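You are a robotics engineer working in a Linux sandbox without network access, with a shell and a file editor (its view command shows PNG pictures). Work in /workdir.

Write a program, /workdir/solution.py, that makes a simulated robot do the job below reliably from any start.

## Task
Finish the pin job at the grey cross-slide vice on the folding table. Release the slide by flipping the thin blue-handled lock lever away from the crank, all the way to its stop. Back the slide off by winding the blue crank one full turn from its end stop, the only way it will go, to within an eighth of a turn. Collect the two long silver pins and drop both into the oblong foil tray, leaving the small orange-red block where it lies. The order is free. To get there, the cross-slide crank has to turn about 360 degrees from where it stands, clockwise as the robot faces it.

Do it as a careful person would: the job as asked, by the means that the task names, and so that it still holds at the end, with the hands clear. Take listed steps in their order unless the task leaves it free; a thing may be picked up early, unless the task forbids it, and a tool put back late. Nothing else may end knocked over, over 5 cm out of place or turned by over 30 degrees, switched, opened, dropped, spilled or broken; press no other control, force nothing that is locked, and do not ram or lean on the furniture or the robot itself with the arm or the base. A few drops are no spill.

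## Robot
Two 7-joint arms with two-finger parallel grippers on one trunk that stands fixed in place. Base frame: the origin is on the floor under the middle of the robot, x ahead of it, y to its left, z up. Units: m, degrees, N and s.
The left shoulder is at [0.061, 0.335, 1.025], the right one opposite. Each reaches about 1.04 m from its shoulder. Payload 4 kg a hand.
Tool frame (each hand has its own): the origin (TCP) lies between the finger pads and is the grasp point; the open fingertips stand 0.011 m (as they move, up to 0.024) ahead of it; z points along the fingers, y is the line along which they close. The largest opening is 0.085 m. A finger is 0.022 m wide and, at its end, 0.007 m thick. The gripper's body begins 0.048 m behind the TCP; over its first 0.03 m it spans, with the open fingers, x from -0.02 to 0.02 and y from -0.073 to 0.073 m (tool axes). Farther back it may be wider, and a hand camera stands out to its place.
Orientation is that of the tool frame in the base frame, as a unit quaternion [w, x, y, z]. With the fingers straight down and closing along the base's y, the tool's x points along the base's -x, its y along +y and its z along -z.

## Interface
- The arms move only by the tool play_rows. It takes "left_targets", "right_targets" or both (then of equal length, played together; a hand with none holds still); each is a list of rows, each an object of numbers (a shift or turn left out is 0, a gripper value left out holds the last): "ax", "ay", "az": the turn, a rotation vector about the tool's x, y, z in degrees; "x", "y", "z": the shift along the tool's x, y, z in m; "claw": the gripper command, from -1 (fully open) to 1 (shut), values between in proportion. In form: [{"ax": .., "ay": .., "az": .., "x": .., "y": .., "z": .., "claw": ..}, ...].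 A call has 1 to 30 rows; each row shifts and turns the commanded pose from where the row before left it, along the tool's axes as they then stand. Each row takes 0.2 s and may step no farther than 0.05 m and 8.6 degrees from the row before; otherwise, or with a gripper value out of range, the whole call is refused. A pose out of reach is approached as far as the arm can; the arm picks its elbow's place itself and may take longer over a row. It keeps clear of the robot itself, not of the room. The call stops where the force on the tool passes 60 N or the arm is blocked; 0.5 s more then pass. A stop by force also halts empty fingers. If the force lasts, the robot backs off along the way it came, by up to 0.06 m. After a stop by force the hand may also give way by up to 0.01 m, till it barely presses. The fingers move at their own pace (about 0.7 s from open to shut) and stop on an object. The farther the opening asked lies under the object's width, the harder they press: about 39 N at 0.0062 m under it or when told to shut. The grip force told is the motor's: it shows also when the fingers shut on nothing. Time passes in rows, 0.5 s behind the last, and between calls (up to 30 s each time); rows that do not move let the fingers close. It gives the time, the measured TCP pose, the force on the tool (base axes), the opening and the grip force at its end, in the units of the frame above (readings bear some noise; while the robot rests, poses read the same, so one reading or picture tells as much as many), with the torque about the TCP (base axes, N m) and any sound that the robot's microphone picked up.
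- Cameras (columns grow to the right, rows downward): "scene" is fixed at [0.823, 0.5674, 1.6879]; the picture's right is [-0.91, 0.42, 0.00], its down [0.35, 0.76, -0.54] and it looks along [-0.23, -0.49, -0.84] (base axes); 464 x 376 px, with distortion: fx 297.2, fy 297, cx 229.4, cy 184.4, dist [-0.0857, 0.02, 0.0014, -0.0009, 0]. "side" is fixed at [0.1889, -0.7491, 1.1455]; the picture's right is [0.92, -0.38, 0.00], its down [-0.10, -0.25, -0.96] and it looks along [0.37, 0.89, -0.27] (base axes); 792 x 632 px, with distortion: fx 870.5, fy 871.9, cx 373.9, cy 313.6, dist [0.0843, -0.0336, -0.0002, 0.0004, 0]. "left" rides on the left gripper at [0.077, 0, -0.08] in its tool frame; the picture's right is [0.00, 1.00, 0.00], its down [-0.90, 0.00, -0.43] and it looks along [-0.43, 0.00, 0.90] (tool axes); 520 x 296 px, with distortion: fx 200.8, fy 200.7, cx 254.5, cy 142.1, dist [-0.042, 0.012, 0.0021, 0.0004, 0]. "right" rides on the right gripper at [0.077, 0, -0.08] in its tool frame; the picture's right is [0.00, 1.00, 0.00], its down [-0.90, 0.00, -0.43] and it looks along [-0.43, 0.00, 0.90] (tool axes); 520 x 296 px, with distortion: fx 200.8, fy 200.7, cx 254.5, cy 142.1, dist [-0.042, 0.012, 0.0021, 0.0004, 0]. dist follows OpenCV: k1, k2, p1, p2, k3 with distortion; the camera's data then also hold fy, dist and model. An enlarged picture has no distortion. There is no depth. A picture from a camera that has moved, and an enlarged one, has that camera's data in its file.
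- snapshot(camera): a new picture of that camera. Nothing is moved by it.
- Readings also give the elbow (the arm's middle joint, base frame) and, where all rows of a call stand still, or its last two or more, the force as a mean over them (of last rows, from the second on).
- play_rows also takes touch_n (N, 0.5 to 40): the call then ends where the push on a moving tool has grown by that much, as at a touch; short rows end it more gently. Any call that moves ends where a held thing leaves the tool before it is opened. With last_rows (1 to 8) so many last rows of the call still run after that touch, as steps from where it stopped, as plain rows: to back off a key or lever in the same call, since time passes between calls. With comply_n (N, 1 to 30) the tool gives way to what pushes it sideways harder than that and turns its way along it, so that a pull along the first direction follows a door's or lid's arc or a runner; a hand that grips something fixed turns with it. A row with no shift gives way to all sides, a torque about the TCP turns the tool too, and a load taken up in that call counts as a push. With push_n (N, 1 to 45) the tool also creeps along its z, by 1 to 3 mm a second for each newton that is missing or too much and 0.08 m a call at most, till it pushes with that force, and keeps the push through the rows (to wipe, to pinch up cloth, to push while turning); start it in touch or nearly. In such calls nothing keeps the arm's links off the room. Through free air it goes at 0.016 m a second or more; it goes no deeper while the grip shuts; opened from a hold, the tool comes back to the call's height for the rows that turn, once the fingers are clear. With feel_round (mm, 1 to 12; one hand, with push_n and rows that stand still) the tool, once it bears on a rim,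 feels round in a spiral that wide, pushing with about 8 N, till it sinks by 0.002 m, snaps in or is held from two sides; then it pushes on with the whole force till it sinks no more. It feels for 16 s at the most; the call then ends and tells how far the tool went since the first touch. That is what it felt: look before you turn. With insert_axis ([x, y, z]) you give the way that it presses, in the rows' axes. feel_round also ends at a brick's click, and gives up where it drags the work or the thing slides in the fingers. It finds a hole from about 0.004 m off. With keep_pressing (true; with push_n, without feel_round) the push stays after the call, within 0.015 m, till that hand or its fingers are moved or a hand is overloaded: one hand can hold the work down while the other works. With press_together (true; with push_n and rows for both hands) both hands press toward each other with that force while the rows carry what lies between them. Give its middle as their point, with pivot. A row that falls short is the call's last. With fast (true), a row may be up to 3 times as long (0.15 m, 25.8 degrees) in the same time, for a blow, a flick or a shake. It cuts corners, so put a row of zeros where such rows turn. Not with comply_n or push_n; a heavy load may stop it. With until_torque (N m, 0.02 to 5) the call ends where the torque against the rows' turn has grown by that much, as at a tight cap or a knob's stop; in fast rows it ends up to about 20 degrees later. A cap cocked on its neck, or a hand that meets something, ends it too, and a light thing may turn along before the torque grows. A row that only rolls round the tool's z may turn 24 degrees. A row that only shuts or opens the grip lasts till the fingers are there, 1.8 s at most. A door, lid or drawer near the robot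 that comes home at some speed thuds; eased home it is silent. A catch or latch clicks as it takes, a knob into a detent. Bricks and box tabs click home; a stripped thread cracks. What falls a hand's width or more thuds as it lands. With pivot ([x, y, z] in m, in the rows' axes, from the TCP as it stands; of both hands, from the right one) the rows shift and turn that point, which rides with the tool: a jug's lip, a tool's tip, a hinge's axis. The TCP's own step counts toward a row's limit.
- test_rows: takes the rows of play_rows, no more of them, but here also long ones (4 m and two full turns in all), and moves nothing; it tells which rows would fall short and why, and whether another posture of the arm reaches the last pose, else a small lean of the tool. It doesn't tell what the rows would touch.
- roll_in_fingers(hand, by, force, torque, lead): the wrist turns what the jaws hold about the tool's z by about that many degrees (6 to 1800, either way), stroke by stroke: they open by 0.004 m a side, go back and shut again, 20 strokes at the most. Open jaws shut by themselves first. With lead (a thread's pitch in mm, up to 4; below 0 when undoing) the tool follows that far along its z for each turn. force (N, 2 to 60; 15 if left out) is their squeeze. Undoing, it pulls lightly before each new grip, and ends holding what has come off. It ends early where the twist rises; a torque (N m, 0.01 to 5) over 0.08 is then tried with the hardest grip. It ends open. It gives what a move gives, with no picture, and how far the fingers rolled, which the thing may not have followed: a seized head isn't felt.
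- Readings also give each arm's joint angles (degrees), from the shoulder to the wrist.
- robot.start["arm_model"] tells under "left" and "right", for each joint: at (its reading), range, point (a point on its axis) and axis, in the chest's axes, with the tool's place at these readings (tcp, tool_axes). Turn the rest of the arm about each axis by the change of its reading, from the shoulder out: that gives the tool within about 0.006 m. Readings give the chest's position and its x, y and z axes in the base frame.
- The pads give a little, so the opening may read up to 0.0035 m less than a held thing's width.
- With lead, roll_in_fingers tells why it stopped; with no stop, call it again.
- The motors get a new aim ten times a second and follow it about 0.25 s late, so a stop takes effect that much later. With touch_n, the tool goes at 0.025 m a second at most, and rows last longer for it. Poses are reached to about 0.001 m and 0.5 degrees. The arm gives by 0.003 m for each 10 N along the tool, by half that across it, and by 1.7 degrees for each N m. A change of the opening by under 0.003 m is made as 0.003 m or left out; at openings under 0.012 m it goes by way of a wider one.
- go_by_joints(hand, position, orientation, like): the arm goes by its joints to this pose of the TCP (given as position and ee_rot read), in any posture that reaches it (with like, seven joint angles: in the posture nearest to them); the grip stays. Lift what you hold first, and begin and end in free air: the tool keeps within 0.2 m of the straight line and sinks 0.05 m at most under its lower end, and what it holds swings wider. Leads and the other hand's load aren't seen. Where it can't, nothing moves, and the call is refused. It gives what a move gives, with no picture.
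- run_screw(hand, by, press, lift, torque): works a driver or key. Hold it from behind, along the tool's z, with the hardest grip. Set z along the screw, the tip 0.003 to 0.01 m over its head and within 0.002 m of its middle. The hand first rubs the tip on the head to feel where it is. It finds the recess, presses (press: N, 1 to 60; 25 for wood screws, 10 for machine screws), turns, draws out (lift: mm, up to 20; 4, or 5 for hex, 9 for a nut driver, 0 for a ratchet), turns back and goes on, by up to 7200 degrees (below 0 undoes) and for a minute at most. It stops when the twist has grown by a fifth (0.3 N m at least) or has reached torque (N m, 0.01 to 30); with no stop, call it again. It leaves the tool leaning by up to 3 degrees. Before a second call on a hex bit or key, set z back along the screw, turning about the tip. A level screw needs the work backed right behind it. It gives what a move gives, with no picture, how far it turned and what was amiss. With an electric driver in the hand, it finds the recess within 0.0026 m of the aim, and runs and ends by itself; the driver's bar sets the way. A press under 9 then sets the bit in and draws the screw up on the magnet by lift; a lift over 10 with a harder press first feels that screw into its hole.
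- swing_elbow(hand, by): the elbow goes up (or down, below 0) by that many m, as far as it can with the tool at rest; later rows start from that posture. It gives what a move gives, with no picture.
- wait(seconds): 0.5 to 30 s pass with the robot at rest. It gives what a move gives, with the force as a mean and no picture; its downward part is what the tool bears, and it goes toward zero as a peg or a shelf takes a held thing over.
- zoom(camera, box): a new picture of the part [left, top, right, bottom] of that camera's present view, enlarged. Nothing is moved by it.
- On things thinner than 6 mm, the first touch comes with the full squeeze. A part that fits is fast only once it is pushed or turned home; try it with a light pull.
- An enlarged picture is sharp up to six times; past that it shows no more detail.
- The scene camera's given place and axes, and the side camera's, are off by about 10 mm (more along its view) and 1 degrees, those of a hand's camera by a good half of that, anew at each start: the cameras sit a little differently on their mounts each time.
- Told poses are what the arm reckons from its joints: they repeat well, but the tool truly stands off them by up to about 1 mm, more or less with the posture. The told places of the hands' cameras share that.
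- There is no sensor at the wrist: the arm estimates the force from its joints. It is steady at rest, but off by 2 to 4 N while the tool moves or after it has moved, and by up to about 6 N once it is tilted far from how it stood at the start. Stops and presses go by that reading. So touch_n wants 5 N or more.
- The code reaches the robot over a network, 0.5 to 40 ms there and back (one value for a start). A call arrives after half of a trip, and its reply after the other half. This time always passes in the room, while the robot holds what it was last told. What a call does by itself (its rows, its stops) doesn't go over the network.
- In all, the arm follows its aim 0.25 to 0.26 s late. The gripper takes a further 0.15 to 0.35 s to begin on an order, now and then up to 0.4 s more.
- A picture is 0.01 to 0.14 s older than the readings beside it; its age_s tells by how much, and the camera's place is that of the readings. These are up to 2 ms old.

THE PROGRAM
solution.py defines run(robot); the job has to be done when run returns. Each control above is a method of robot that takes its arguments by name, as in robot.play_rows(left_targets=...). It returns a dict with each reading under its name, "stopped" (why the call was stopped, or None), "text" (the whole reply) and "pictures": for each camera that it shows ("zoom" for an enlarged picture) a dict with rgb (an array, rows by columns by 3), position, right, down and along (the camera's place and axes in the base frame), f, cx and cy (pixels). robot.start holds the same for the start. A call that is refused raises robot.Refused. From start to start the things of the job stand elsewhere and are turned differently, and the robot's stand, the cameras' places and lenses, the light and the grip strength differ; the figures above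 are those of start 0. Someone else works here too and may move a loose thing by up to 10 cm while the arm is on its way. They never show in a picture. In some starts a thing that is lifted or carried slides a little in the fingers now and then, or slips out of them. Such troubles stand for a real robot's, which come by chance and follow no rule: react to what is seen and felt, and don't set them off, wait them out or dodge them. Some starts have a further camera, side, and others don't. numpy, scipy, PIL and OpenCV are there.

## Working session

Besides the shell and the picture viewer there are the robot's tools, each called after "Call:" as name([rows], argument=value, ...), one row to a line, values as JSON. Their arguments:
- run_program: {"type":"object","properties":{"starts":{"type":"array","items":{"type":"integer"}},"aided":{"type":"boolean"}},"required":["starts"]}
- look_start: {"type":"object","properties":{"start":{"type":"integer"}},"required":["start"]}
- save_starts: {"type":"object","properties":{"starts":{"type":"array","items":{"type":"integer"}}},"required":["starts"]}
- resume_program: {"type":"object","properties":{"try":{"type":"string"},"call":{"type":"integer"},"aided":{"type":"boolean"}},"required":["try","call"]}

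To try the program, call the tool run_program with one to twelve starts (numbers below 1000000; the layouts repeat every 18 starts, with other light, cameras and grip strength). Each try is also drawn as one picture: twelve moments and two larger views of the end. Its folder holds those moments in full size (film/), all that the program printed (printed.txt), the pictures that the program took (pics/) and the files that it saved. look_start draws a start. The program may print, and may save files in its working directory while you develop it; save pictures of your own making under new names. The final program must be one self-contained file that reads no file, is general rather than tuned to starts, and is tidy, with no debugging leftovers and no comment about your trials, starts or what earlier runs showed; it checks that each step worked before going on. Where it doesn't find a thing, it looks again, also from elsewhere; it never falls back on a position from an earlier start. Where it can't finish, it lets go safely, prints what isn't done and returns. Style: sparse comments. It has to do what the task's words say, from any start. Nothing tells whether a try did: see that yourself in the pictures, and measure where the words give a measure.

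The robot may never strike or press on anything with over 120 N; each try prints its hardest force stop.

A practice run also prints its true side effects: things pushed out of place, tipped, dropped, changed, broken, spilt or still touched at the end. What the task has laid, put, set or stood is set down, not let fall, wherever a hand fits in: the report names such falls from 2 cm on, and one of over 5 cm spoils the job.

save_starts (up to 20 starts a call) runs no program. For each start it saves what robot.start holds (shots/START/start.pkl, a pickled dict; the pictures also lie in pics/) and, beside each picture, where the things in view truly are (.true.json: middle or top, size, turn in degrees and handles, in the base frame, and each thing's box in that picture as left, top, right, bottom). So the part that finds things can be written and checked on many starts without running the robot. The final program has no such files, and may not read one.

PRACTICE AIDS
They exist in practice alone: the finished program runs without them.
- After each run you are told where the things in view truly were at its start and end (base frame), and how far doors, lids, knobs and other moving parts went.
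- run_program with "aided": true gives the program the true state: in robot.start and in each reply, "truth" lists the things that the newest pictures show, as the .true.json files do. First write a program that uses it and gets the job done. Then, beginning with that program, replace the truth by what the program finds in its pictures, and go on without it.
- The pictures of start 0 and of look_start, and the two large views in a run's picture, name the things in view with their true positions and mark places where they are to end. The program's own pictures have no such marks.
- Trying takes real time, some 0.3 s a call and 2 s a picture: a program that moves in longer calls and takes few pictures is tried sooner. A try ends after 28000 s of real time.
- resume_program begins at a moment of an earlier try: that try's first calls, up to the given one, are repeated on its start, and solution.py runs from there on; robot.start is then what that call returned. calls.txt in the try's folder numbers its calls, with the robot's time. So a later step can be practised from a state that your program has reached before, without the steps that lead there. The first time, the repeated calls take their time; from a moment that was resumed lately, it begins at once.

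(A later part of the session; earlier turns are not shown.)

Call:
run_program(starts=[0], aided=true)

```text
start 0: the program ran to its end; ended at 59 s after 57 calls; force stops 0; side effects: none; picture: runs/003_start0/film.png
truly, at the start (base frame, m): cross-slide lock lever middle [0.602, -0.149, 0.8], turned to 50.0 degrees (shut 0.0, open 50.0); cross-slide crank middle [0.53, -0.263, 0.82], turned to 0.0 degrees (shut 0.0, open 2160.0); pedal pivot pin middle [0.64, 0.099, 0.755], turned 180.0 degrees; foil pan middle [0.777, 0.286, 0.77], turned 163.0 degrees; pedal pivot pin middle [0.8, 0.096, 0.755], turned 180.0 degrees
truly, at the end (base frame, m): cross-slide lock lever middle [0.598, -0.065, 0.8], turned to -0.0 degrees (shut 0.0, open 50.0); cross-slide crank middle [0.53, -0.262, 0.826], turned to 347.5 degrees (shut 0.0, open 2160.0); pedal pivot pin middle [0.64, 0.099, 0.755], turned 180.0 degrees; foil pan middle [0.777, 0.286, 0.77], turned 163.0 degrees; pedal pivot pin middle [0.8, 0.096, 0.755], turned 180.0 degrees; vice slide middle [0.796, -0.233, 0.827], slid to 0.0048 (shut 0.0, open 0.03)
truly, parts that move: cross-slide lock lever turns from 0 (shut) to 50 (open) degrees: 50 at the start, -0 to 50 on the way, -0 at the end; cross-slide crank turns from 0 (shut) to 2160 (open) degrees: 0 at the start, 0 to 347.7 on the way, 347.5 at the end; vice slide slides from 0 (shut) to 30 (open) mm: 0 at the start, 0 to 4.8 on the way, 4.8 at the end
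3, 7.7] T [1.05, -0.28, -0.53] w 0.0276 39.1 J [-23.3, 50.5, -66.7, 96.9, 49.9, 66.7, 123.5] stop None [('lock lever', -0.0), ('crank', 237.9), ('', 0.0033)]
c270 t 51.0 [0.5108, -0.246, 0.8651] [0.007, 0.0, 1.0, -0.011] F [-9.3, 9.2, 13.7] T [0.23, 0.09, 0.09] w 0.0276 38.3 J [-25.8, 50.2, -65.4, 98.4, 51.5, 66.5, 124.7] stop None [('lock lever', -0.0), ('crank', 288.7), ('', 0.004)]
[('cross-slide lock lever', -0.0), ('cross-slide crank', 288.7), ('pedal pivot pin', None), ('foil pan', None), ('pedal pivot pin', None), ('vice slide', 0.004)]
c285 t 51.8 [0.511, -0.2492, 0.8625] [0.005, 0.002, 1.0, -0.011] F [-7.2, 1.0, 16.1] T [-0.08, -0.06, 0.12] w 0.0276 38.7 J [-26.2, 50.5, -65.2, 98.5, 51.6, 66.2, 124.9] stop None [('lock lever', -0.0), ('crank', 293.7), ('', 0.0041)]
c300 t 52.7 [0.511, -0.255, 0.8567] [0.002, 0.001, 1.0, 0.0] F [-6.3, -0.1, 17.4] T [0.0, -0.36, 0.21] w 0.0272 38.9 J [-27.8, 51.3, -65.6, 98.9, 51.6, 65.3, 126.2] stop None [('lock lever', -0.0), ('crank', 302.8), ('', 0.0042)]
c315 t 53.6 [0.511, -0.258, 0.8533] [0.0, 0.0, 1.0, 0.006] F [-4.2, 2.4, 20.5] T [0.39, -0.18, 0.25] w 0.0272 39.0 J [-28.7, 51.9, -65.6, 99.1, 51.6, 64.7, 126.9] stop None [('lock lever', -0.0), ('crank', 308.4), ('', 0.0043)]
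c330 t 54.7 [0.5109, -0.267, 0.8389] [-0.004, 0.0, 1.0, 0.001] F [0.8, 4.5, 12.5] T [0.54, -0.12, -0.02] w 0.0268 38.8 J [-28.8, 52.9, -64.3, 99.7, 52.9, 63.8, 126.9] stop None [('lock lever', -0.0), ('crank', 327.0), ('', 0.0045)]
c345 t 55.6 [0.511, -0.2693, 0.8331] [0.0, -0.001, 1.0, 0.003] F [3.2, 10.9, 10.4] T [0.29, 0.0, -0.01] w 0.0272 38.9 J [-29.3, 53.2, -63.9, 100.6, 53.7, 62.5, 126.8] stop None [('lock lever', -0.0), ('crank', 334.4), ('', 0.0046)]
c360 t 56.6 [0.5108, -0.2723, 0.8224] [0.001, -0.001, 1.0, -0.003] F [4.1, 11.4, 10.1] T [0.28, -0.08, 0.08] w 0.0272 38.2 J [-28.6, 53.8, -62.6, 101.2, 55.0, 61.7, 125.7] stop None [('lock lever', -0.0), ('crank', 347.7), ('', 0.0048)]
[('cross-slide lock lever', -0.0), ('cross-slide crank', 347.7), ('pedal pivot pin', None), ('foil pan', None), ('pedal pivot pin', None), ('vice slide', 0.0048)]
 t 59.4 [0.5073, -0.2788, 0.9155] [-0.004, 0.0, 1.0, -0.012] F [-1.6, 1.9, -3.1] T [-0.15, -0.43, 0.02] w 0.0605 0.1 J [-31.5, 46.1, -68.9, 95.0, 45.7, 72.7, 132.7] stop None [('lock lever', -0.0), ('crank', 347.5), ('', 0.0048)]
[('cross-slide lock lever', -0.0), ('cross-slide crank', 347.5), ('pedal pivot pin', None), ('foil pan', None), ('pedal pivot pin', None), ('vice slide', 0.0048)]
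```

```bash
cd /workdir; sed -e "s/J \[[^]]*\]//" -e "s/('lock lever', /L/; s/('crank', /C/; s/, ('', [0-9.]*)//" runs/003_start0/printed.txt | cut -c1-190
```

```text
 t 2.7 [0.5669, -0.1677, 0.8887] [-0.001, -0.237, 0.972, 0.001] F [0.3, 1.6, -1.8] T [-0.17, 0.08, 0.01] w 0.0352 0.0  stop None [L50.0), C0.0)]
down t 6.4 [0.5672, -0.1669, 0.8076] [-0.002, -0.237, 0.972, 0.0] F [-0.8, 1.3, 0.6] T [-0.2, -0.3, 0.1] w 0.0352 0.2  stop None [L50.0), C0.0)]
a4 t 8.1 [0.563, -0.1578, 0.8081] [0.002, -0.206, 0.979, -0.002] F [0.9, -2.0, -1.8] T [0.27, 0.04, 0.27] w 0.0352 0.4  stop None [L48.7), C0.0)]
a8 t 8.9 [0.5594, -0.1492, 0.8069] [-0.001, -0.169, 0.986, 0.0] F [0.0, -0.3, -2.0] T [0.1, -0.47, 0.13] w 0.0352 0.1  stop None [L44.8), C0.0)]
a12 t 9.8 [0.5562, -0.1396, 0.8083] [-0.001, -0.134, 0.991, 0.001] F [-0.2, -0.2, -0.7] T [0.0, -0.3, 0.02] w 0.0352 0.4  stop None [L40.6), C0.0)]
a16 t 10.7 [0.5534, -0.1307, 0.8082] [0.002, -0.102, 0.995, -0.001] F [0.4, -2.3, -2.6] T [0.34, -0.14, 0.14] w 0.0356 0.8  stop None [L36.8), C0.0)]
a20 t 11.6 [0.5527, -0.1209, 0.8083] [-0.002, -0.063, 0.998, 0.0] F [-2.6, -1.1, 0.3] T [0.18, -0.59, 0.16] w 0.0352 0.0  stop None [L32.8), C0.0)]
a24 t 12.5 [0.5518, -0.1119, 0.8081] [0.004, -0.032, 0.999, 0.001] F [0.5, -1.9, -1.8] T [0.24, -0.04, 0.17] w 0.0352 0.8  stop None [L29.0), C0.0)]
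a28 t 13.4 [0.5513, -0.1015, 0.8072] [-0.003, 0.007, 1.0, -0.002] F [-1.2, -2.8, -1.4] T [0.33, -0.31, 0.15] w 0.0352 0.4  stop None [L24.7), C0.0)]
a32 t 14.3 [0.5517, -0.0926, 0.8088] [-0.001, 0.035, 0.999, 0.002] F [-1.7, -3.3, -1.9] T [0.41, -0.45, 0.07] w 0.0356 0.8  stop None [L21.0), C0.0)]
a36 t 15.2 [0.5534, -0.0824, 0.8082] [0.002, 0.078, 0.997, 0.0] F [-1.2, -1.8, -1.0] T [0.15, -0.38, 0.09] w 0.0356 0.8  stop None [L16.7), C0.0)]
a40 t 16.1 [0.5541, -0.0722, 0.8074] [0.002, 0.105, 0.994, 0.0] F [-2.0, -0.4, -0.5] T [0.17, -0.66, 0.15] w 0.0352 0.4  stop None [L12.5), C0.0)]
a44 t 17.0 [0.5576, -0.0643, 0.808] [-0.004, 0.149, 0.989, 0.0] F [-1.5, -1.9, -0.9] T [0.25, -0.3, 0.11] w 0.0352 0.7  stop None [L9.0), C0.0)]
a48 t 17.9 [0.56, -0.0536, 0.808] [0.001, 0.174, 0.985, 0.003] F [-0.8, -1.0, -1.7] T [-0.13, -0.21, 0.16] w 0.0352 0.0  stop None [L4.6), C0.0)]
a52 t 18.7 [0.564, -0.0459, 0.8084] [-0.001, 0.214, 0.977, -0.001] F [-1.4, -1.8, -0.6] T [0.21, -0.27, -0.02] w 0.0352 0.2  stop None [L0.9), C0.0)]
a56 t 19.8 [0.5662, -0.0439, 0.8082] [0.001, 0.246, 0.969, -0.008] F [-9.2, -10.3, 3.5] T [-0.27, -0.47, 0.2] w 0.0368 6.6  stop None [L-0.0), C0.0)]
a60 t 21.4 [0.5677, -0.0438, 0.8075] [-0.004, 0.277, 0.961, -0.019] F [-15.7, -24.8, 4.9] T [-0.32, -0.22, 0.46] w 0.0393 14.8  stop None [L-0.0), C0.0)]
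[('cross-slide lock lever', -0.0), ('cross-slide crank', 0.0), ('pedal pivot pin', None), ('foil pan', None), ('pedal pivot pin', None), ('vice slide', 0.0), ('steel offcut', None), ('small 
 t 22.6 [0.5654, -0.0412, 0.8083] [0.004, 0.201, 0.979, 0.013] F [-13.0, -20.8, 5.9] T [-0.26, 0.02, 0.06] w 0.0387 13.9  stop None [L-0.0), C0.0)]
 t 23.8 [0.5653, -0.0379, 0.9081] [0.003, 0.193, 0.981, 0.013] F [0.6, 0.4, -2.3] T [-0.1, 0.0, 0.05] w 0.0356 0.0  stop None [L-0.0), C0.0)]
 t 25.5 [0.5089, -0.274, 0.9201] [0.001, 0.0, 1.0, 0.0] F [-1.6, 1.5, -2.7] T [-0.12, -0.3, 0.1] w 0.0605 0.0  stop None [L-0.0), C0.0)]
 t 29.9 [0.5099, -0.2731, 0.8227] [-0.001, 0.001, 1.0, -0.001] F [-1.5, 1.0, 1.5] T [-0.22, -0.36, 0.21] w 0.0605 0.0  stop None [L-0.0), C0.0)]
grip t 31.7 [0.5098, -0.2733, 0.8226] [-0.001, 0.001, 1.0, -0.001] F [-1.3, -0.1, 2.2] T [-0.16, -0.13, 0.36] w 0.0276 38.6  stop None [L-0.0), C0.1)]
c15 t 32.6 [0.51, -0.2729, 0.8155] [0.001, 0.001, 1.0, 0.002] F [-4.5, -3.2, 7.8] T [0.41, -0.48, 0.31] w 0.0272 38.9  stop None [L-0.0), C7.5)]
c30 t 33.7 [0.51, -0.2704, 0.8033] [0.001, 0.0, 1.0, 0.002] F [-5.2, -7.2, 8.4] T [0.49, -0.62, -0.04] w 0.0272 38.5  stop None [L-0.0), C21.2)]
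c45 t 34.9 [0.5101, -0.2663, 0.7925] [0.0, 0.001, 1.0, 0.0] F [-1.7, -13.0, 4.0] T [0.43, -0.27, 0.08] w 0.0268 38.3  stop None [L-0.0), C34.1)]
c60 t 36.0 [0.5101, -0.2589, 0.7807] [-0.003, 0.001, 1.0, -0.003] F [0.5, -21.3, -0.4] T [0.79, -0.59, 0.19] w 0.0283 37.2  stop None [L-0.0), C50.2)]
c75 t 37.1 [0.5099, -0.2533, 0.7769] [-0.004, 0.001, 1.0, 0.001] F [4.4, -33.0, -15.7] T [1.07, -0.31, 0.34] w 0.0276 37.6  stop None [L-0.0), C59.6)]
c90 t 38.4 [0.5093, -0.22, 0.7843] [0.001, 0.0, 1.0, 0.005] F [3.5, -13.3, -11.3] T [1.15, -0.12, -0.36] w 0.0272 40.6  stop None [L-0.0), C109.4)]
[('cross-slide lock lever', -0.0), ('cross-slide crank', 110.2), ('pedal pivot pin', None), ('foil pan', None), ('pedal pivot pin', None), ('vice slide', 0.0015)]
c105 t 39.2 [0.5093, -0.2165, 0.7875] [0.0, 0.0, 1.0, -0.003] F [4.3, -4.5, -10.1] T [0.52, -0.13, -0.16] w 0.0276 39.1  stop None [L-0.0), C114.9)]
c120 t 39.9 [0.5093, -0.2162, 0.7877] [0.0, 0.0, 1.0, -0.003] F [3.6, -9.2, -8.9] T [0.68, 0.02, -0.04] w 0.0276 38.8  stop None [L-0.0), C115.4)]
c135 t 41.0 [0.5092, -0.2097, 0.7938] [0.001, 0.001, 1.0, -0.002] F [-1.2, -16.1, -9.1] T [0.72, -0.23, 0.12] w 0.0272 38.9  stop None [L-0.0), C125.8)]
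c150 t 42.1 [0.5093, -0.1996, 0.8031] [-0.001, -0.001, 1.0, -0.002] F [-1.1, -17.8, -6.1] T [0.37, 0.11, -0.05] w 0.0272 38.7  stop None [L-0.0), C147.2)]
c165 t 43.0 [0.5092, -0.1957, 0.8119] [0.0, 0.0, 1.0, -0.001] F [-1.6, -18.9, -5.8] T [0.57, -0.06, 0.02] w 0.0276 39.0  stop None [L-0.0), C160.0)]
c180 t 44.0 [0.5093, -0.1936, 0.8195] [-0.001, 0.001, 1.0, 0.002] F [-0.3, -16.5, -13.1] T [0.37, -0.22, 0.04] w 0.0272 38.9  stop None [L-0.0), C171.3)]
[('cross-slide lock lever', -0.0), ('cross-slide crank', 171.3), ('pedal pivot pin', None), ('foil pan', None), ('pedal pivot pin', None), ('vice slide', 0.0024)]
c195 t 45.1 [0.5094, -0.1935, 0.835] [-0.003, 0.0, 1.0, -0.004] F [-3.3, -18.1, -16.1] T [0.39, -0.03, -0.26] w 0.0272 38.8  stop None [L-0.0), C188.0)]
c210 t 46.0 [0.5093, -0.1946, 0.84] [-0.003, -0.001, 1.0, 0.008] F [-2.0, -11.3, -20.3] T [0.65, 0.03, -0.46] w 0.0272 38.8  stop None [L-0.0), C193.7)]
c225 t 47.1 [0.5093, -0.1988, 0.8545] [0.0, -0.002, 1.0, -0.001] F [-4.1, -1.0, -14.8] T [0.04, 0.08, -0.33] w 0.0276 38.5  stop None [L-0.0), C210.0)]
c240 t 48.2 [0.5092, -0.2021, 0.8603] [0.001, -0.002, 1.0, 0.015] F [-3.7, 14.8, -11.9] T [0.59, 0.19, -0.22] w 0.0276 39.0  stop None [L-0.0), C217.6)]
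c255 t 49.5 [0.5094, -0.2124, 0.873] [0.004, -0.004, 1.0, 0.008] F [-10.0, 26.3, 7.7] T [1.05, -0.28, -0.53] w 0.0276 39.1  stop None [L-0.0), C237.9)]
c270 t 51.0 [0.5108, -0.246, 0.8651] [0.007, 0.0, 1.0, -0.011] F [-9.3, 9.2, 13.7] T [0.23, 0.09, 0.09] w 0.0276 38.3  stop None [L-0.0), C288.7)]
[('cross-slide lock lever', -0.0), ('cross-slide crank', 288.7), ('pedal pivot pin', None), ('foil pan', None), ('pedal pivot pin', None), ('vice slide', 0.004)]
c285 t 51.8 [0.511, -0.2492, 0.8625] [0.005, 0.002, 1.0, -0.011] F [-7.2, 1.0, 16.1] T [-0.08, -0.06, 0.12] w 0.0276 38.7  stop None [L-0.0), C293.7)]
c300 t 52.7 [0.511, -0.255, 0.8567] [0.002, 0.001, 1.0, 0.0] F [-6.3, -0.1, 17.4] T [0.0, -0.36, 0.21] w 0.0272 38.9  stop None [L-0.0), C302.8)]
c315 t 53.6 [0.511, -0.258, 0.8533] [0.0, 0.0, 1.0, 0.006] F [-4.2, 2.4, 20.5] T [0.39, -0.18, 0.25] w 0.0272 39.0  stop None [L-0.0), C308.4)]
c330 t 54.7 [0.5109, -0.267, 0.8389] [-0.004, 0.0, 1.0, 0.001] F [0.8, 4.5, 12.5] T [0.54, -0.12, -0.02] w 0.0268 38.8  stop None [L-0.0), C327.0)]
c345 t 55.6 [0.511, -0.2693, 0.8331] [0.0, -0.001, 1.0, 0.003] F [3.2, 10.9, 10.4] T [0.29, 0.0, -0.01] w 0.0272 38.9  stop None [L-0.0), C334.4)]
c360 t 56.6 [0.5108, -0.2723, 0.8224] [0.001, -0.001, 1.0, -0.003] F [4.1, 11.4, 10.1] T [0.28, -0.08, 0.08] w 0.0272 38.2  stop None [L-0.0), C347.7)]
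[('cross-slide lock lever', -0.0), ('cross-slide crank', 347.7), ('pedal pivot pin', None), ('foil pan', None), ('pedal pivot pin', None), ('vice slide', 0.0048)]
 t 59.4 [0.5073, -0.2788, 0.9155] [-0.004, 0.0, 1.0, -0.012] F [-1.6, 1.9, -3.1] T [-0.15, -0.43, 0.02] w 0.0605 0.1  stop None [L-0.0), C347.5)]
[('cross-slide lock lever', -0.0), ('cross-slide crank', 347.5), ('pedal pivot pin', None), ('foil pan', None), ('pedal pivot pin', None), ('vice slide', 0.0048)]
```

```bash
cd /workdir; cat > dev/lib1.py <<'E'
import numpy as np, cv2, pickle, time
from scipy.spatial.transform import Rotation as Rot
def rv(axis, deg): return Rot.from_rotvec(np.array(axis, float) * deg, degrees=True).as_matrix()
X, Y, Z = np.eye(3)
def down(yaw=0.0): return rv(Z, yaw) @ rv(Y, 180)
def cl(w): return float(np.clip(1 - 2 * w / 0.085, -1, 1))
class Hand:
    def __init__(s, robot, side):
        s.r = robot; s.side = side; s.last = robot.start; s.aim = s.pose()
    def read(s, k): return s.last[f'{s.side}_{k}']
    def pose(s):
        w, x, y, z = s.read('ee_rot'); return np.array(s.read('position'), float), Rot.from_quat([x, y, z, w]).as_matrix()
    def rows(s, path, step=0.045, turn=8.0):
        p, R = s.aim; out = []
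        for q, Q in path:
            q = np.array(q, float); Q = R if Q is None else Q
            v = Rot.from_matrix(R.T @ Q).as_rotvec(degrees=True)
            n = max(1, int(np.ceil(max(np.linalg.norm(q - p) / step, np.linalg.norm(v) / turn))))
            d = (q - p) / n; dR = Rot.from_rotvec(v / n, degrees=True).as_matrix()
            for i in range(n):
                out.append(dict(zip(('x','y','z','ax','ay','az'), map(float, [*(R.T @ d), *(v / n)])))); R = R @ dR
            p = q
        return out, (p, R)
    def go(s, path, step=0.045, turn=8.0, width=None, **kw):
        rows, end = s.rows(path, step, turn)
        if width is not None: rows[0]['claw'] = cl(width)
        for i in range(0, len(rows), 30):
            s.last = s.r.play_rows(**{s.side + '_targets': rows[i:i + 30]}, **kw)
            if s.last['stopped']:
                s.aim = s.pose(); return False
        s.aim = end; return True
    def to(s, p, R=None, **kw): return s.go([(p, R)], **kw)
    def grip(s, w): s.last = s.r.play_rows(**{s.side + '_targets': [dict(claw=cl(w))]})
    def say(s, tag=''):
        l = s.last; p, R = s.pose()
        tr = [t['now'] for t in l.get('truth', []) if 'now' in t][:2]
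        print(tag, 't', l['clock'], s.read('position'), 'err', np.round((p - s.aim[0]) * 1000, 1).tolist(), round(np.degrees(Rot.from_matrix(R.T @ s.aim[1]).magnitude()), 1), 'F', s.read('force'), 'w', s.read('gripper_width'), s.read('gripper_force'), 'J', np.round(s.read('joint angles')).astype(int).tolist(), l['stopped'] or '', tr)
E
cat > dev/e3.py <<'E'
def run(robot):
    h = Hand(robot, 'right'); L = Hand(robot, 'left')
    T = {t['name']: t for t in robot.start['truth']}
    L.to([0.45, 0.35, 1.1], down(0)); L.say()
    lv = T['cross-slide lock lever']; cr = T['cross-slide crank']
    pv = np.array(lv['pivot']); hd = np.array(lv['handles'][0]); d = hd - pv; r = np.hypot(*d[:2]); a0 = np.degrees(np.arctan2(-d[1], -d[0]))
    def at(a, z=0.0): return np.array([pv[0] - r * np.cos(np.radians(a)), pv[1] - r * np.sin(np.radians(a)), hd[2] + 0.002 + z]), down(a)
    h.to(*at(a0, 0.06), width=0.04); h.say()
    h.to(*at(a0), step=0.02, touch_n=10); h.say('down')
    h.go([at(a0 - a) for a in range(4, 49, 4)], touch_n=15); h.say('arc')
    h.go([at(a0 - a) for a in np.arange(48.6, 66, 0.6)], touch_n=7); h.say('stop'); print(h.last['text'][:300])
    p, R = h.aim
    h.to(p - R[:, 1] * 0.008); h.say('back')
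    h.to(h.aim[0] + Z * 0.1); h.say('up')
    c = np.array(cr['handles'][0]); c[0] -= 0.004; ax = c + Y * 0.04
    TH = 45
    def cp(phi, th, lead):
        R = rv(X, th) @ down(0)
        return ax + rv(X, phi) @ (-0.04 * Y) + lead * R[:, 1], R
    h.to(c + Z * 0.08, down(0), width=0.042); h.say()
    h.to(c, step=0.02, touch_n=10); h.say()
    robot.zoom(camera='right', box=[130,100,390,248])
    for base, sg in ((0, 1), (180, -1)):
        h.to(*cp(base, -TH, 0)); h.say('tilt')
        h.to(*cp(base, -TH, sg * 0.007)); h.say('lead')
        for k in range(6):
            h.go([cp(base + f, np.clip(f - 90, -TH, TH), sg * 0.007) for f in 30 * k + np.arange(5, 31, 5)], touch_n=25); h.say(f'phi {base + 30 * k + 30}')
        robot.zoom(camera='right', box=[130,100,390,248])
        h.to(*cp(base + 180, TH, 0)); h.say('centre')
    h.to(*cp(360, 0, 0)); h.say('level')
    h.to(c + Z * 0.15); h.say('up')
E
cat dev/lib1.py dev/e3.py > solution.py
```

```text
(no output)
```

Call:
run_program(starts=[0], aided=true)

```text
start 0: the program ran to its end; ended at 54 s after 32 calls; force stops 0; side effects: none; picture: runs/004_start0/film.png
truly, at the start (base frame, m): cross-slide lock lever middle [0.602, -0.149, 0.8], turned to 50.0 degrees (shut 0.0, open 50.0); cross-slide crank middle [0.53, -0.263, 0.82], turned to 0.0 degrees (shut 0.0, open 2160.0); pedal pivot pin middle [0.64, 0.099, 0.755], turned 180.0 degrees; foil pan middle [0.777, 0.286, 0.77], turned 163.0 degrees; pedal pivot pin middle [0.8, 0.096, 0.755], turned 180.0 degrees
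truly, at the end (base frame, m): cross-slide lock lever middle [0.598, -0.065, 0.8], turned to -0.0 degrees (shut 0.0, open 50.0); cross-slide crank middle [0.53, -0.263, 0.821], turned to 358.0 degrees (shut 0.0, open 2160.0); pedal pivot pin middle [0.64, 0.099, 0.755], turned 180.0 degrees; foil pan middle [0.777, 0.286, 0.77], turned 163.0 degrees; pedal pivot pin middle [0.8, 0.096, 0.755], turned 180.0 degrees; vice slide middle [0.796, -0.233, 0.827], slid to 0.005 (shut 0.0, open 0.03)
truly, parts that move: cross-slide lock lever turns from 0 (shut) to 50 (open) degrees: 50 at the start, -0 to 50 on the way, -0 at the end; cross-slide crank turns from 0 (shut) to 2160 (open) degrees: 0 at the start, 0 to 358 on the way, 358 at the end; vice slide slides from 0 (shut) to 30 (open) mm: 0 at the start, 0 to 5 on the way, 5 at the end
t 28.3 [0.504, -0.245, 0.7807] err [-2.0, 1.9, -1.2] 0.6 F [-0.2, -2.6, -1.8] w 0.0428 0.8 J [3, 59, -45, 94, 62, 79, 106]  [-0.0, 62.8]
phi 90 t 30.0 [0.5043, -0.2231, 0.7794] err [-1.7, 2.9, -0.6] 0.6 F [-0.9, -3.2, -0.3] w 0.0428 0.7 J [-21, 58, -59, 103, 60, 57, 116]  [-0.0, 93.2]
phi 120 t 31.9 [0.5045, -0.2043, 0.7885] err [-1.5, 2.6, -0.4] 0.9 F [-1.0, -0.9, -0.3] w 0.0428 0.1 J [-43, 72, -72, 106, 53, 44, 136]  [-0.0, 122.4]
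phi 150 t 33.6 [0.5045, -0.1913, 0.803] err [-1.5, 2.1, -1.9] 0.7 F [-1.7, -0.3, -4.7] w 0.0432 1.1 J [-50, 83, -78, 105, 48, 44, 146]  [-0.0, 149.2]
phi 180 t 35.3 [0.5042, -0.1854, 0.8244] err [-1.8, 2.7, -0.5] 0.8 F [-1.9, -0.8, -3.4] w 0.0428 0.7 J [-50, 80, -80, 105, 47, 45, 145]  [-0.0, 181.6]
centre t 36.0 [0.5046, -0.1911, 0.8202] err [-1.4, 1.9, 0.2] 0.8 F [-2.2, 0.0, 2.1] w 0.0428 0.0 J [-51, 81, -80, 105, 47, 45, 146]  [-0.0, 181.6]
tilt t 38.9 [0.5048, -0.1911, 0.8204] err [-1.2, 1.9, 0.4] 0.9 F [0.1, 1.1, -6.0] w 0.0428 0.1 J [19, 63, -40, 78, 59, 97, 107]  [-0.0, 181.6]
lead t 39.6 [0.5042, -0.1955, 0.8243] err [-1.8, 2.4, -0.6] 0.8 F [-1.3, 2.0, -6.1] w 0.0428 0.0 J [18, 62, -40, 79, 59, 97, 107]  [-0.0, 181.6]
phi 210 t 41.3 [0.5043, -0.1981, 0.844] err [-1.7, 5.2, -0.9] 0.5 F [0.3, 7.9, -6.7] w 0.0432 3.0 J [17, 61, -41, 79, 59, 99, 108]  [-0.0, 201.5]
phi 240 t 43.0 [0.5038, -0.215, 0.8577] err [-2.2, 4.1, -0.4] 0.5 F [-0.6, 5.4, -3.4] w 0.0432 1.4 J [4, 53, -48, 88, 56, 87, 112]  [-0.0, 232.7]
phi 270 t 44.7 [0.5044, -0.2381, 0.8605] err [-1.6, 1.9, 0.5] 0.6 F [-0.5, 3.6, -0.2] w 0.0428 1.4 J [-26, 49, -64, 100, 50, 64, 125]  [-0.0, 265.8]
phi 300 t 46.5 [0.5035, -0.2582, 0.8503] err [-2.5, 0.9, -0.8] 0.6 F [-1.6, 2.4, 4.0] w 0.0428 0.8 J [-51, 65, -77, 103, 42, 53, 146]  [-0.0, 298.0]
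phi 330 t 48.2 [0.5039, -0.2709, 0.8338] err [-2.1, 1.7, -1.3] 0.5 F [-2.5, 2.9, 2.5] w 0.0428 0.9 J [-59, 80, -80, 100, 39, 54, 158]  [-0.0, 328.1]
phi 360 t 49.9 [0.503, -0.2763, 0.8136] err [-3.0, 1.6, -1.5] 0.5 F [-1.9, 1.0, 3.0] w 0.0428 0.7 J [-59, 81, -79, 100, 41, 53, 159]  [-0.0, 358.0]
centre t 50.6 [0.5039, -0.2717, 0.8181] err [-2.1, 1.3, -1.9] 0.5 F [-3.5, 0.0, 0.5] w 0.0428 0.1 J [-59, 81, -79, 100, 40, 53, 159]  [-0.0, 358.0]
level t 52.3 [0.5031, -0.2713, 0.8188] err [-2.9, 1.7, -1.2] 0.8 F [-0.2, 1.3, -1.3] w 0.0428 0.1 J [-29, 52, -60, 103, 54, 58, 125]  [-0.0, 358.0]
up t 53.6 [0.5028, -0.2726, 0.9687] err [-3.2, 0.4, -1.3] 0.8 F [0.3, -0.5, -3.3] w 0.0428 0.1 J [-34, 41, -71, 92, 40, 76, 136]  [-0.0, 358.0]
```

```bash
cd /workdir; head -32 runs/004_start0/printed.txt | cut -c1-200; ls runs/004_start0/pics runs/004_start0/film
```

```text
 t 1.8 [0.4499, 0.3505, 1.1005] err [-0.1, 0.5, 0.5] 0.2 F [-0.2, 0.9, 0.1] w 0.0852 0.1 J [-30, 13, -34, 84, 7, 85, 176]  [50.0, 0.0]
 t 3.9 [0.5665, -0.1656, 0.8651] err [-0.5, 1.4, 0.1] 0.2 F [0.2, 0.3, -1.7] w 0.0396 0.0 J [-14, 58, -67, 82, 54, 75, 150]  [50.0, 0.0]
down t 6.8 [0.566, -0.1665, 0.8044] err [-1.0, 0.5, -0.6] 0.3 F [-0.8, -0.1, -1.2] w 0.0396 0.1 J [-13, 63, -63, 85, 58, 69, 148]  [50.0, 0.0]
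arc t 11.9 [0.5596, -0.0536, 0.805] err [-0.5, 0.8, 0.0] 0.2 F [-0.7, -2.7, -1.4] w 0.04 0.6 J [4, 61, -53, 76, 50, 67, 98]  [5.5, 0.0]
stop t 15.0 [0.5652, -0.042, 0.8049] err [0.0, 0.0, 0.0] 0.0 F [-2.8, -2.1, 0.2] w 0.04 0.5 J [6, 62, -52, 73, 48, 68, 92] stopped in row 13 (right hand): the force on the tool changed by as much as w
clock: 15.0
left_position: [0.4495, 0.3503, 1.1001]
left_ee_rot: [0.0, 0.0, 1.0, 0.0]
left_force: [-0.2, 0.8, -0.2]
left_ft_torque: [-0.09, -0.03, 0.17]
left_gripper_width: 0.0852
left_gripper_force: 0.2
left_joint angles: [-29.6, 13.3, -34.2, 83.9, 7.4, 85.2, 175.5]
left_elbow: [0.1381, 0.3822, 1.4
back t 15.7 [0.5612, -0.0479, 0.8051] err [-0.3, 1.2, 0.1] 0.8 F [1.2, 1.7, -0.6] w 0.0396 0.1 J [5, 61, -52, 75, 48, 66, 91]  [-0.0, 0.0]
up t 16.9 [0.561, -0.0485, 0.9053] err [-0.5, 0.6, 0.3] 0.8 F [-1.0, 0.2, -2.2] w 0.0396 0.1 J [5, 54, -55, 69, 42, 77, 96]  [-0.0, 0.0]
 t 18.8 [0.503, -0.2726, 0.8986] err [-3.0, 0.4, -1.4] 1.0 F [-1.0, 0.3, -0.6] w 0.0428 0.0 J [-32, 46, -68, 98, 46, 68, 131]  [-0.0, 0.0]
 t 22.4 [0.5032, -0.2711, 0.8183] err [-2.8, 1.9, -1.7] 0.7 F [-1.1, 2.5, -1.8] w 0.0428 0.0 J [-29, 53, -62, 103, 55, 59, 124]  [-0.0, 0.0]
tilt t 24.2 [0.5044, -0.2715, 0.819] err [-1.6, 1.5, -1.0] 0.7 F [-0.7, 1.6, -4.0] w 0.0428 0.1 J [10, 59, -39, 89, 62, 91, 107]  [-0.0, 0.0]
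lead t 24.9 [0.5043, -0.2676, 0.8143] err [-1.7, 0.5, -0.8] 0.7 F [0.0, -0.8, -1.5] w 0.0428 0.8 J [10, 60, -39, 89, 62, 91, 106]  [-0.0, 1.0]
phi 30 t 26.6 [0.5041, -0.2609, 0.7935] err [-1.9, 1.8, -1.6] 0.7 F [-1.3, -0.8, -2.8] w 0.0428 0.2 J [11, 62, -39, 88, 63, 90, 105]  [-0.0, 32.7]
phi 60 t 28.3 [0.504, -0.245, 0.7807] err [-2.0, 1.9, -1.2] 0.6 F [-0.2, -2.6, -1.8] w 0.0428 0.8 J [3, 59, -45, 94, 62, 79, 106]  [-0.0, 62.8]
phi 90 t 30.0 [0.5043, -0.2231, 0.7794] err [-1.7, 2.9, -0.6] 0.6 F [-0.9, -3.2, -0.3] w 0.0428 0.7 J [-21, 58, -59, 103, 60, 57, 116]  [-0.0, 93.2]
phi 120 t 31.9 [0.5045, -0.2043, 0.7885] err [-1.5, 2.6, -0.4] 0.9 F [-1.0, -0.9, -0.3] w 0.0428 0.1 J [-43, 72, -72, 106, 53, 44, 136]  [-0.0, 122.4]
phi 150 t 33.6 [0.5045, -0.1913, 0.803] err [-1.5, 2.1, -1.9] 0.7 F [-1.7, -0.3, -4.7] w 0.0432 1.1 J [-50, 83, -78, 105, 48, 44, 146]  [-0.0, 149.2]
phi 180 t 35.3 [0.5042, -0.1854, 0.8244] err [-1.8, 2.7, -0.5] 0.8 F [-1.9, -0.8, -3.4] w 0.0428 0.7 J [-50, 80, -80, 105, 47, 45, 145]  [-0.0, 181.6]
centre t 36.0 [0.5046, -0.1911, 0.8202] err [-1.4, 1.9, 0.2] 0.8 F [-2.2, 0.0, 2.1] w 0.0428 0.0 J [-51, 81, -80, 105, 47, 45, 146]  [-0.0, 181.6]
tilt t 38.9 [0.5048, -0.1911, 0.8204] err [-1.2, 1.9, 0.4] 0.9 F [0.1, 1.1, -6.0] w 0.0428 0.1 J [19, 63, -40, 78, 59, 97, 107]  [-0.0, 181.6]
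lead t 39.6 [0.5042, -0.1955, 0.8243] err [-1.8, 2.4, -0.6] 0.8 F [-1.3, 2.0, -6.1] w 0.0428 0.0 J [18, 62, -40, 79, 59, 97, 107]  [-0.0, 181.6]
phi 210 t 41.3 [0.5043, -0.1981, 0.844] err [-1.7, 5.2, -0.9] 0.5 F [0.3, 7.9, -6.7] w 0.0432 3.0 J [17, 61, -41, 79, 59, 99, 108]  [-0.0, 201.5]
phi 240 t 43.0 [0.5038, -0.215, 0.8577] err [-2.2, 4.1, -0.4] 0.5 F [-0.6, 5.4, -3.4] w 0.0432 1.4 J [4, 53, -48, 88, 56, 87, 112]  [-0.0, 232.7]
phi 270 t 44.7 [0.5044, -0.2381, 0.8605] err [-1.6, 1.9, 0.5] 0.6 F [-0.5, 3.6, -0.2] w 0.0428 1.4 J [-26, 49, -64, 100, 50, 64, 125]  [-0.0, 265.8]
runs/004_start0/film:
00_0s.png
01_7s.png
02_12s.png
03_19s.png
04_24s.png
05_30s.png
06_30s.png
07_35s.png
08_41s.png
09_46s.png
10_52s.png
11_54s.png

runs/004_start0/pics:
000_left.json
000_left.png
000_right.json
000_right.png
000_scene.json
000_scene.png
000_side.json
000_side.png
013_zoom.json
013_zoom.png
025_zoom.json
025_zoom.png
037_zoom.json
037_zoom.png
```

View /workdir/runs/004_start0/film.png

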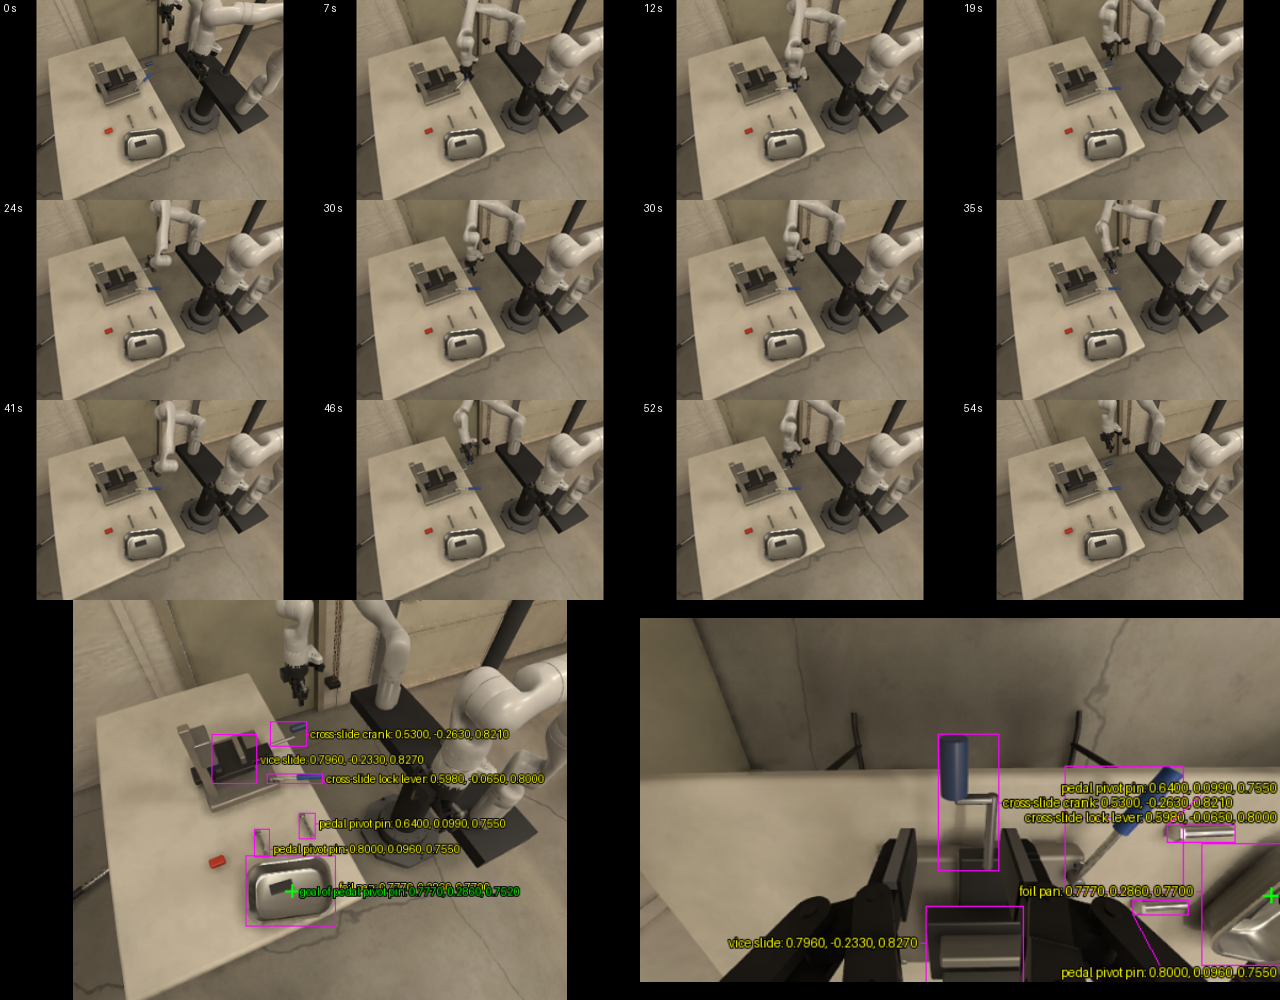

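```bash
cd /workdir; cat > dev/e4.py <<'E'
SH = np.array([0.061, 0.335, 1.025])
DATA = []
def shot(robot, cam, tag, box=None):
    r = robot.snapshot(camera=cam) if box is None else robot.zoom(camera=cam, box=box)
    p = r['pictures'][cam if box is None else 'zoom']
    DATA.append(dict(tag=tag, cam=cam, pic=p, truth=r.get('truth')))
    return r.get('truth')
def leaned(p, yaw, reach=0.715):
    best = None
    for a in range(-40, 41, 2):
        for b in range(-30, 31, 3):
            R = down(yaw) @ rv(Y, b) @ rv(X, 0)
            u = down(yaw)[:, 0]
            R = rv(u, a) @ R
            if np.linalg.norm(p - 0.3095 * R[:, 2] - SH) < reach:
                c = a * a + 0.6 * b * b
                if best is None or c < best[0]: best = c, a, b, R
    return best[1:]
def sync(h): h.aim = h.pose()
def run(robot):
    h = Hand(robot, 'right'); L = Hand(robot, 'left')
    T = {t['name']: t for t in robot.start['truth']}
    for c, p in robot.start['pictures'].items(): DATA.append(dict(tag='start', cam=c, pic=p, truth=robot.start['truth']))
    v = np.array(T['cross-slide crank']['pivot'])
    mid = v + [-0.05, 0.015, -0.01]
    L.to([0.5, 0.3, 1.1], down(90)); sync(L)
    for k, (yaw, roll) in enumerate([(0, 0), (-90, 0), (-90, 25), (20, -25)]):
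        R = rv(X, roll) @ down(yaw)
        look = R @ np.array([-0.25, 0, 0.968])
        h.to(mid - 0.24 * look - R @ np.array([0.077, 0, -0.08]), R); h.say('vice'); sync(h)
        shot(robot, 'right', f'vice{k}')
    h.to([0.42, -0.3, 1.05], down(0))
    def survey(tag):
        L.to(v * [1, 1, 0] + [0.09, 0.41, 1.1], rv(Y, -20) @ down(180)); L.say('A'); sync(L)
        t = shot(robot, 'left', tag); shot(robot, 'left', tag + 'z', [130, 20, 420, 200]); return t
    t = survey('A')
    pins = sorted([np.array(q['centre']) for q in t if 'pin' in q['name']], key=lambda p: p[0]); print(pins)
    for i, p in enumerate(pins):
        g = p + [0, -0.01, 0]; g[2] = 0.745
        a, b, R = leaned(g + Z * 0.03, 90); print('lean', a, b)
        tip = lambda q: q - R[:, 2] * 0.023
        L.to(tip(g) - R[:, 2] * 0.12, R, width=0.085); L.say('pre'); sync(L)
        t = shot(robot, 'left', f'pre{i}')
        q = min([np.array(q['centre']) for q in t if 'pin' in q['name']], key=lambda q: np.linalg.norm(q - p))
        if np.linalg.norm(q - p) > 0.003: print('MOVED', p, q); g[:2] = (q + [0, -0.01, 0])[:2]; a, b, R = leaned(g + Z * 0.03, 90)
        L.to(tip(g) + Z * 0.04, R, width=0.045); sync(L)
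        L.to(tip(g) + Z * 0.014, touch_n=8); L.say('low')
        L.to(tip(g) - Z * 0.01, step=0.002, touch_n=6); L.say('touch')
        L.to(L.aim[0] + Z * 0.001); L.say('backed')
        L.grip(0); L.say('grip'); sync(L)
        z0 = L.aim[0][2]
        L.to(L.aim[0] - R[:, 2] * 0.03 + Z * 0.09, step=0.03); L.say('lift'); sync(L)
        t = shot(robot, 'left', f'held{i}')
        tr = [q for q in t + robot.start['truth'] if 'pan' in q['name']][0]; oc = [q for q in t if 'offcut' in q['name']]
        c = np.array(tr['centre']); u = rv(Z, tr['yaw']) @ X; w = np.cross(Z, u)
        side = -np.sign((np.array(oc[0]['centre']) - c) @ w) if oc else 1
        d = c + w * side * 0.028 + u * (0.045 if i else -0.045); d[2] = 0.752
        yaw = (tr['yaw'] + 90 - 20) % 180 + 20 if 0 else (tr['yaw'] - 30) % 180 + 30
        a, b, R = leaned(d + Z * 0.06, yaw); print('lean', a, b, yaw)
        L.to(tip(d) - R[:, 2] * 0.06 + Z * 0.08, R, step=0.03); L.say('over'); sync(L)
        t = shot(robot, 'left', f'over{i}')
        L.to(tip(d) + Z * 0.06); L.to(tip(d) - Z * 0.005, touch_n=7); L.say('set')
        L.grip(0.03); L.say('open')
        L.to(L.aim[0] - R[:, 2] * 0.03 + Z * 0.1, step=0.03); sync(L); L.grip(0.085)
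        shot(robot, 'left', f'after{i}')
        survey(f'B{i}')
    shot(robot, 'scene', 'end')
    pickle.dump(DATA, open('data.pkl', 'wb'))
E
cat dev/lib1.py dev/e4.py > solution.py
```

```text
(no output)
```

Call:
run_program(starts=[0], aided=true)

```text
start 0: the program ran to its end; ended at 66 s after 54 calls; force stops 0; side effects: none; picture: runs/005_start0/film.png
truly, at the start (base frame, m): cross-slide lock lever middle [0.602, -0.149, 0.8], turned to 50.0 degrees (shut 0.0, open 50.0); cross-slide crank middle [0.53, -0.263, 0.82], turned to 0.0 degrees (shut 0.0, open 2160.0); pedal pivot pin middle [0.64, 0.099, 0.755], turned 180.0 degrees; foil pan middle [0.777, 0.286, 0.77], turned 163.0 degrees; pedal pivot pin middle [0.8, 0.096, 0.755], turned 180.0 degrees
truly, at the end (base frame, m): cross-slide lock lever middle [0.602, -0.149, 0.8], turned to 50.0 degrees (shut 0.0, open 50.0); cross-slide crank middle [0.53, -0.263, 0.82], turned to 0.0 degrees (shut 0.0, open 2160.0); pedal pivot pin middle [0.818, 0.3, 0.759], turned -109.0 degrees; foil pan middle [0.777, 0.286, 0.77], turned 163.0 degrees; pedal pivot pin middle [0.732, 0.329, 0.766], turned -107.0 degrees; steel offcut middle [0.795, 0.259, 0.756], turned 173.0 degrees; vice slide middle [0.791, -0.233, 0.827], slid to 0.0 (shut 0.0, open 0.03); small rubbing block middle [0.95, 0.1, 0.755], turned 180.0 degrees
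truly, parts that move: cross-slide lock lever turns from 0 (shut) to 50 (open) degrees: 50 at the start, 50 to 50 on the way, 50 at the end; cross-slide crank turns from 0 (shut) to 2160 (open) degrees: 0 at the start, 0 to 0 on the way, 0 at the end; vice slide slides from 0 (shut) to 30 (open) mm: 0 at the start, 0 to 0 on the way, 0 at the end
, -2.5] w 0.016 38.1 J [19, 52, -8, 56, 7, 73, 63]  [50.0, 0.0]
lean 0 12 163.0
over t 32.6 [0.8117, 0.3051, 0.9129] err [-0.0, 0.4, -0.3] 0.3 F [-0.1, 0.4, -2.0] w 0.0156 39.1 J [1, 63, 4, 28, -7, 78, 18]  [50.0, 0.0]
set t 36.6 [0.8239, 0.3009, 0.7834] err [0.0, 0.0, 0.0] 0.0 F [0.6, 0.1, -1.5] w 0.0156 39.0 J [2, 70, 3, 34, -7, 64, 19] stopped in row 2 (left hand): the force on the tool changed by as much as was asked; the commanded pose now lies on the row's line, as far along as the tool got [50.0, 0.0]
open t 37.7 [0.824, 0.3007, 0.7845] err [0.1, -0.2, 1.1] 0.0 F [0.5, 0.3, -0.3] w 0.0296 0.0 J [2, 70, 3, 34, -7, 64, 18]  [50.0, 0.0]
A t 42.8 [0.68, 0.1773, 1.1002] err [0.0, 0.3, 0.2] 0.3 F [0.2, 1.2, -0.8] w 0.0852 0.0 J [21, 32, 10, 57, 0, 72, -14]  [50.0, 0.0]
lean 12 6
pre t 45.8 [0.7698, 0.1, 0.8854] err [-0.6, -0.9, 1.3] 0.3 F [0.1, -0.1, 0.1] w 0.0852 0.0 J [13, 60, -12, 39, 9, 68, 70]  [50.0, 0.0]
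low t 48.2 [0.7954, 0.0896, 0.7811] err [0.2, 1.2, -0.3] 0.1 F [1.2, 0.1, 0.2] w 0.0452 0.1 J [14, 72, -12, 32, 10, 63, 71]  [50.0, 0.0]
touch t 50.5 [0.7948, 0.0887, 0.7729] err [0.0, 0.0, 0.0] 0.0 F [0.9, -1.0, 1.6] w 0.0456 0.7 J [14, 73, -11, 32, 10, 62, 71] stopped in row 9 (left hand): the force on the tool changed by as much as was asked; the commanded pose now lies on the row's line, as far along as the tool got [50.0, 0.0]
backed t 51.2 [0.7949, 0.0887, 0.7735] err [0.1, 0.0, -0.4] 0.1 F [1.3, -0.8, 0.5] w 0.0452 0.0 J [14, 72, -11, 33, 10, 62, 70]  [50.0, 0.0]
grip t 52.5 [0.7949, 0.0887, 0.7738] err [0.1, 0.0, -0.1] 0.1 F [1.0, -0.9, 0.6] w 0.0156 38.9 J [14, 72, -11, 33, 10, 62, 71]  [50.0, 0.0]
lift t 53.9 [0.7887, 0.0916, 0.8919] err [0.0, -0.2, -1.1] 0.0 F [0.8, 0.8, -0.7] w 0.0156 38.8 J [15, 66, -12, 25, 9, 76, 71]  [50.0, 0.0]
lean 0 0 163.0
over t 56.7 [0.7421, 0.3261, 0.9167] err [-0.1, 0.2, 1.7] 0.2 F [0.5, -0.2, -2.2] w 0.0156 38.4 J [0, 61, -1, 30, 1, 89, 17]  [50.0, 0.0]
set t 60.2 [0.7425, 0.3262, 0.7964] err [0.0, 0.0, 0.0] 0.0 F [0.3, 0.4, -2.1] w 0.0156 38.5 J [0, 65, -1, 43, 1, 72, 16] stopped in row 2 (left hand): the force on the tool changed by as much as was asked; the commanded pose now lies on the row's line, as far along as the tool got [50.0, 0.0]
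open t 61.3 [0.7427, 0.3263, 0.7964] err [0.2, 0.1, 0.0] 0.8 F [0.4, 0.3, -1.5] w 0.03 0.1 J [0, 66, -1, 42, 1, 73, 17]  [50.0, 0.0]
A t 66.0 [0.6808, 0.1761, 1.0996] err [0.8, -0.9, -0.4] 0.4 F [-0.3, 0.7, -0.2] w 0.0852 0.2 J [19, 32, 4, 57, 4, 72, -16]  [50.0, 0.0]
```

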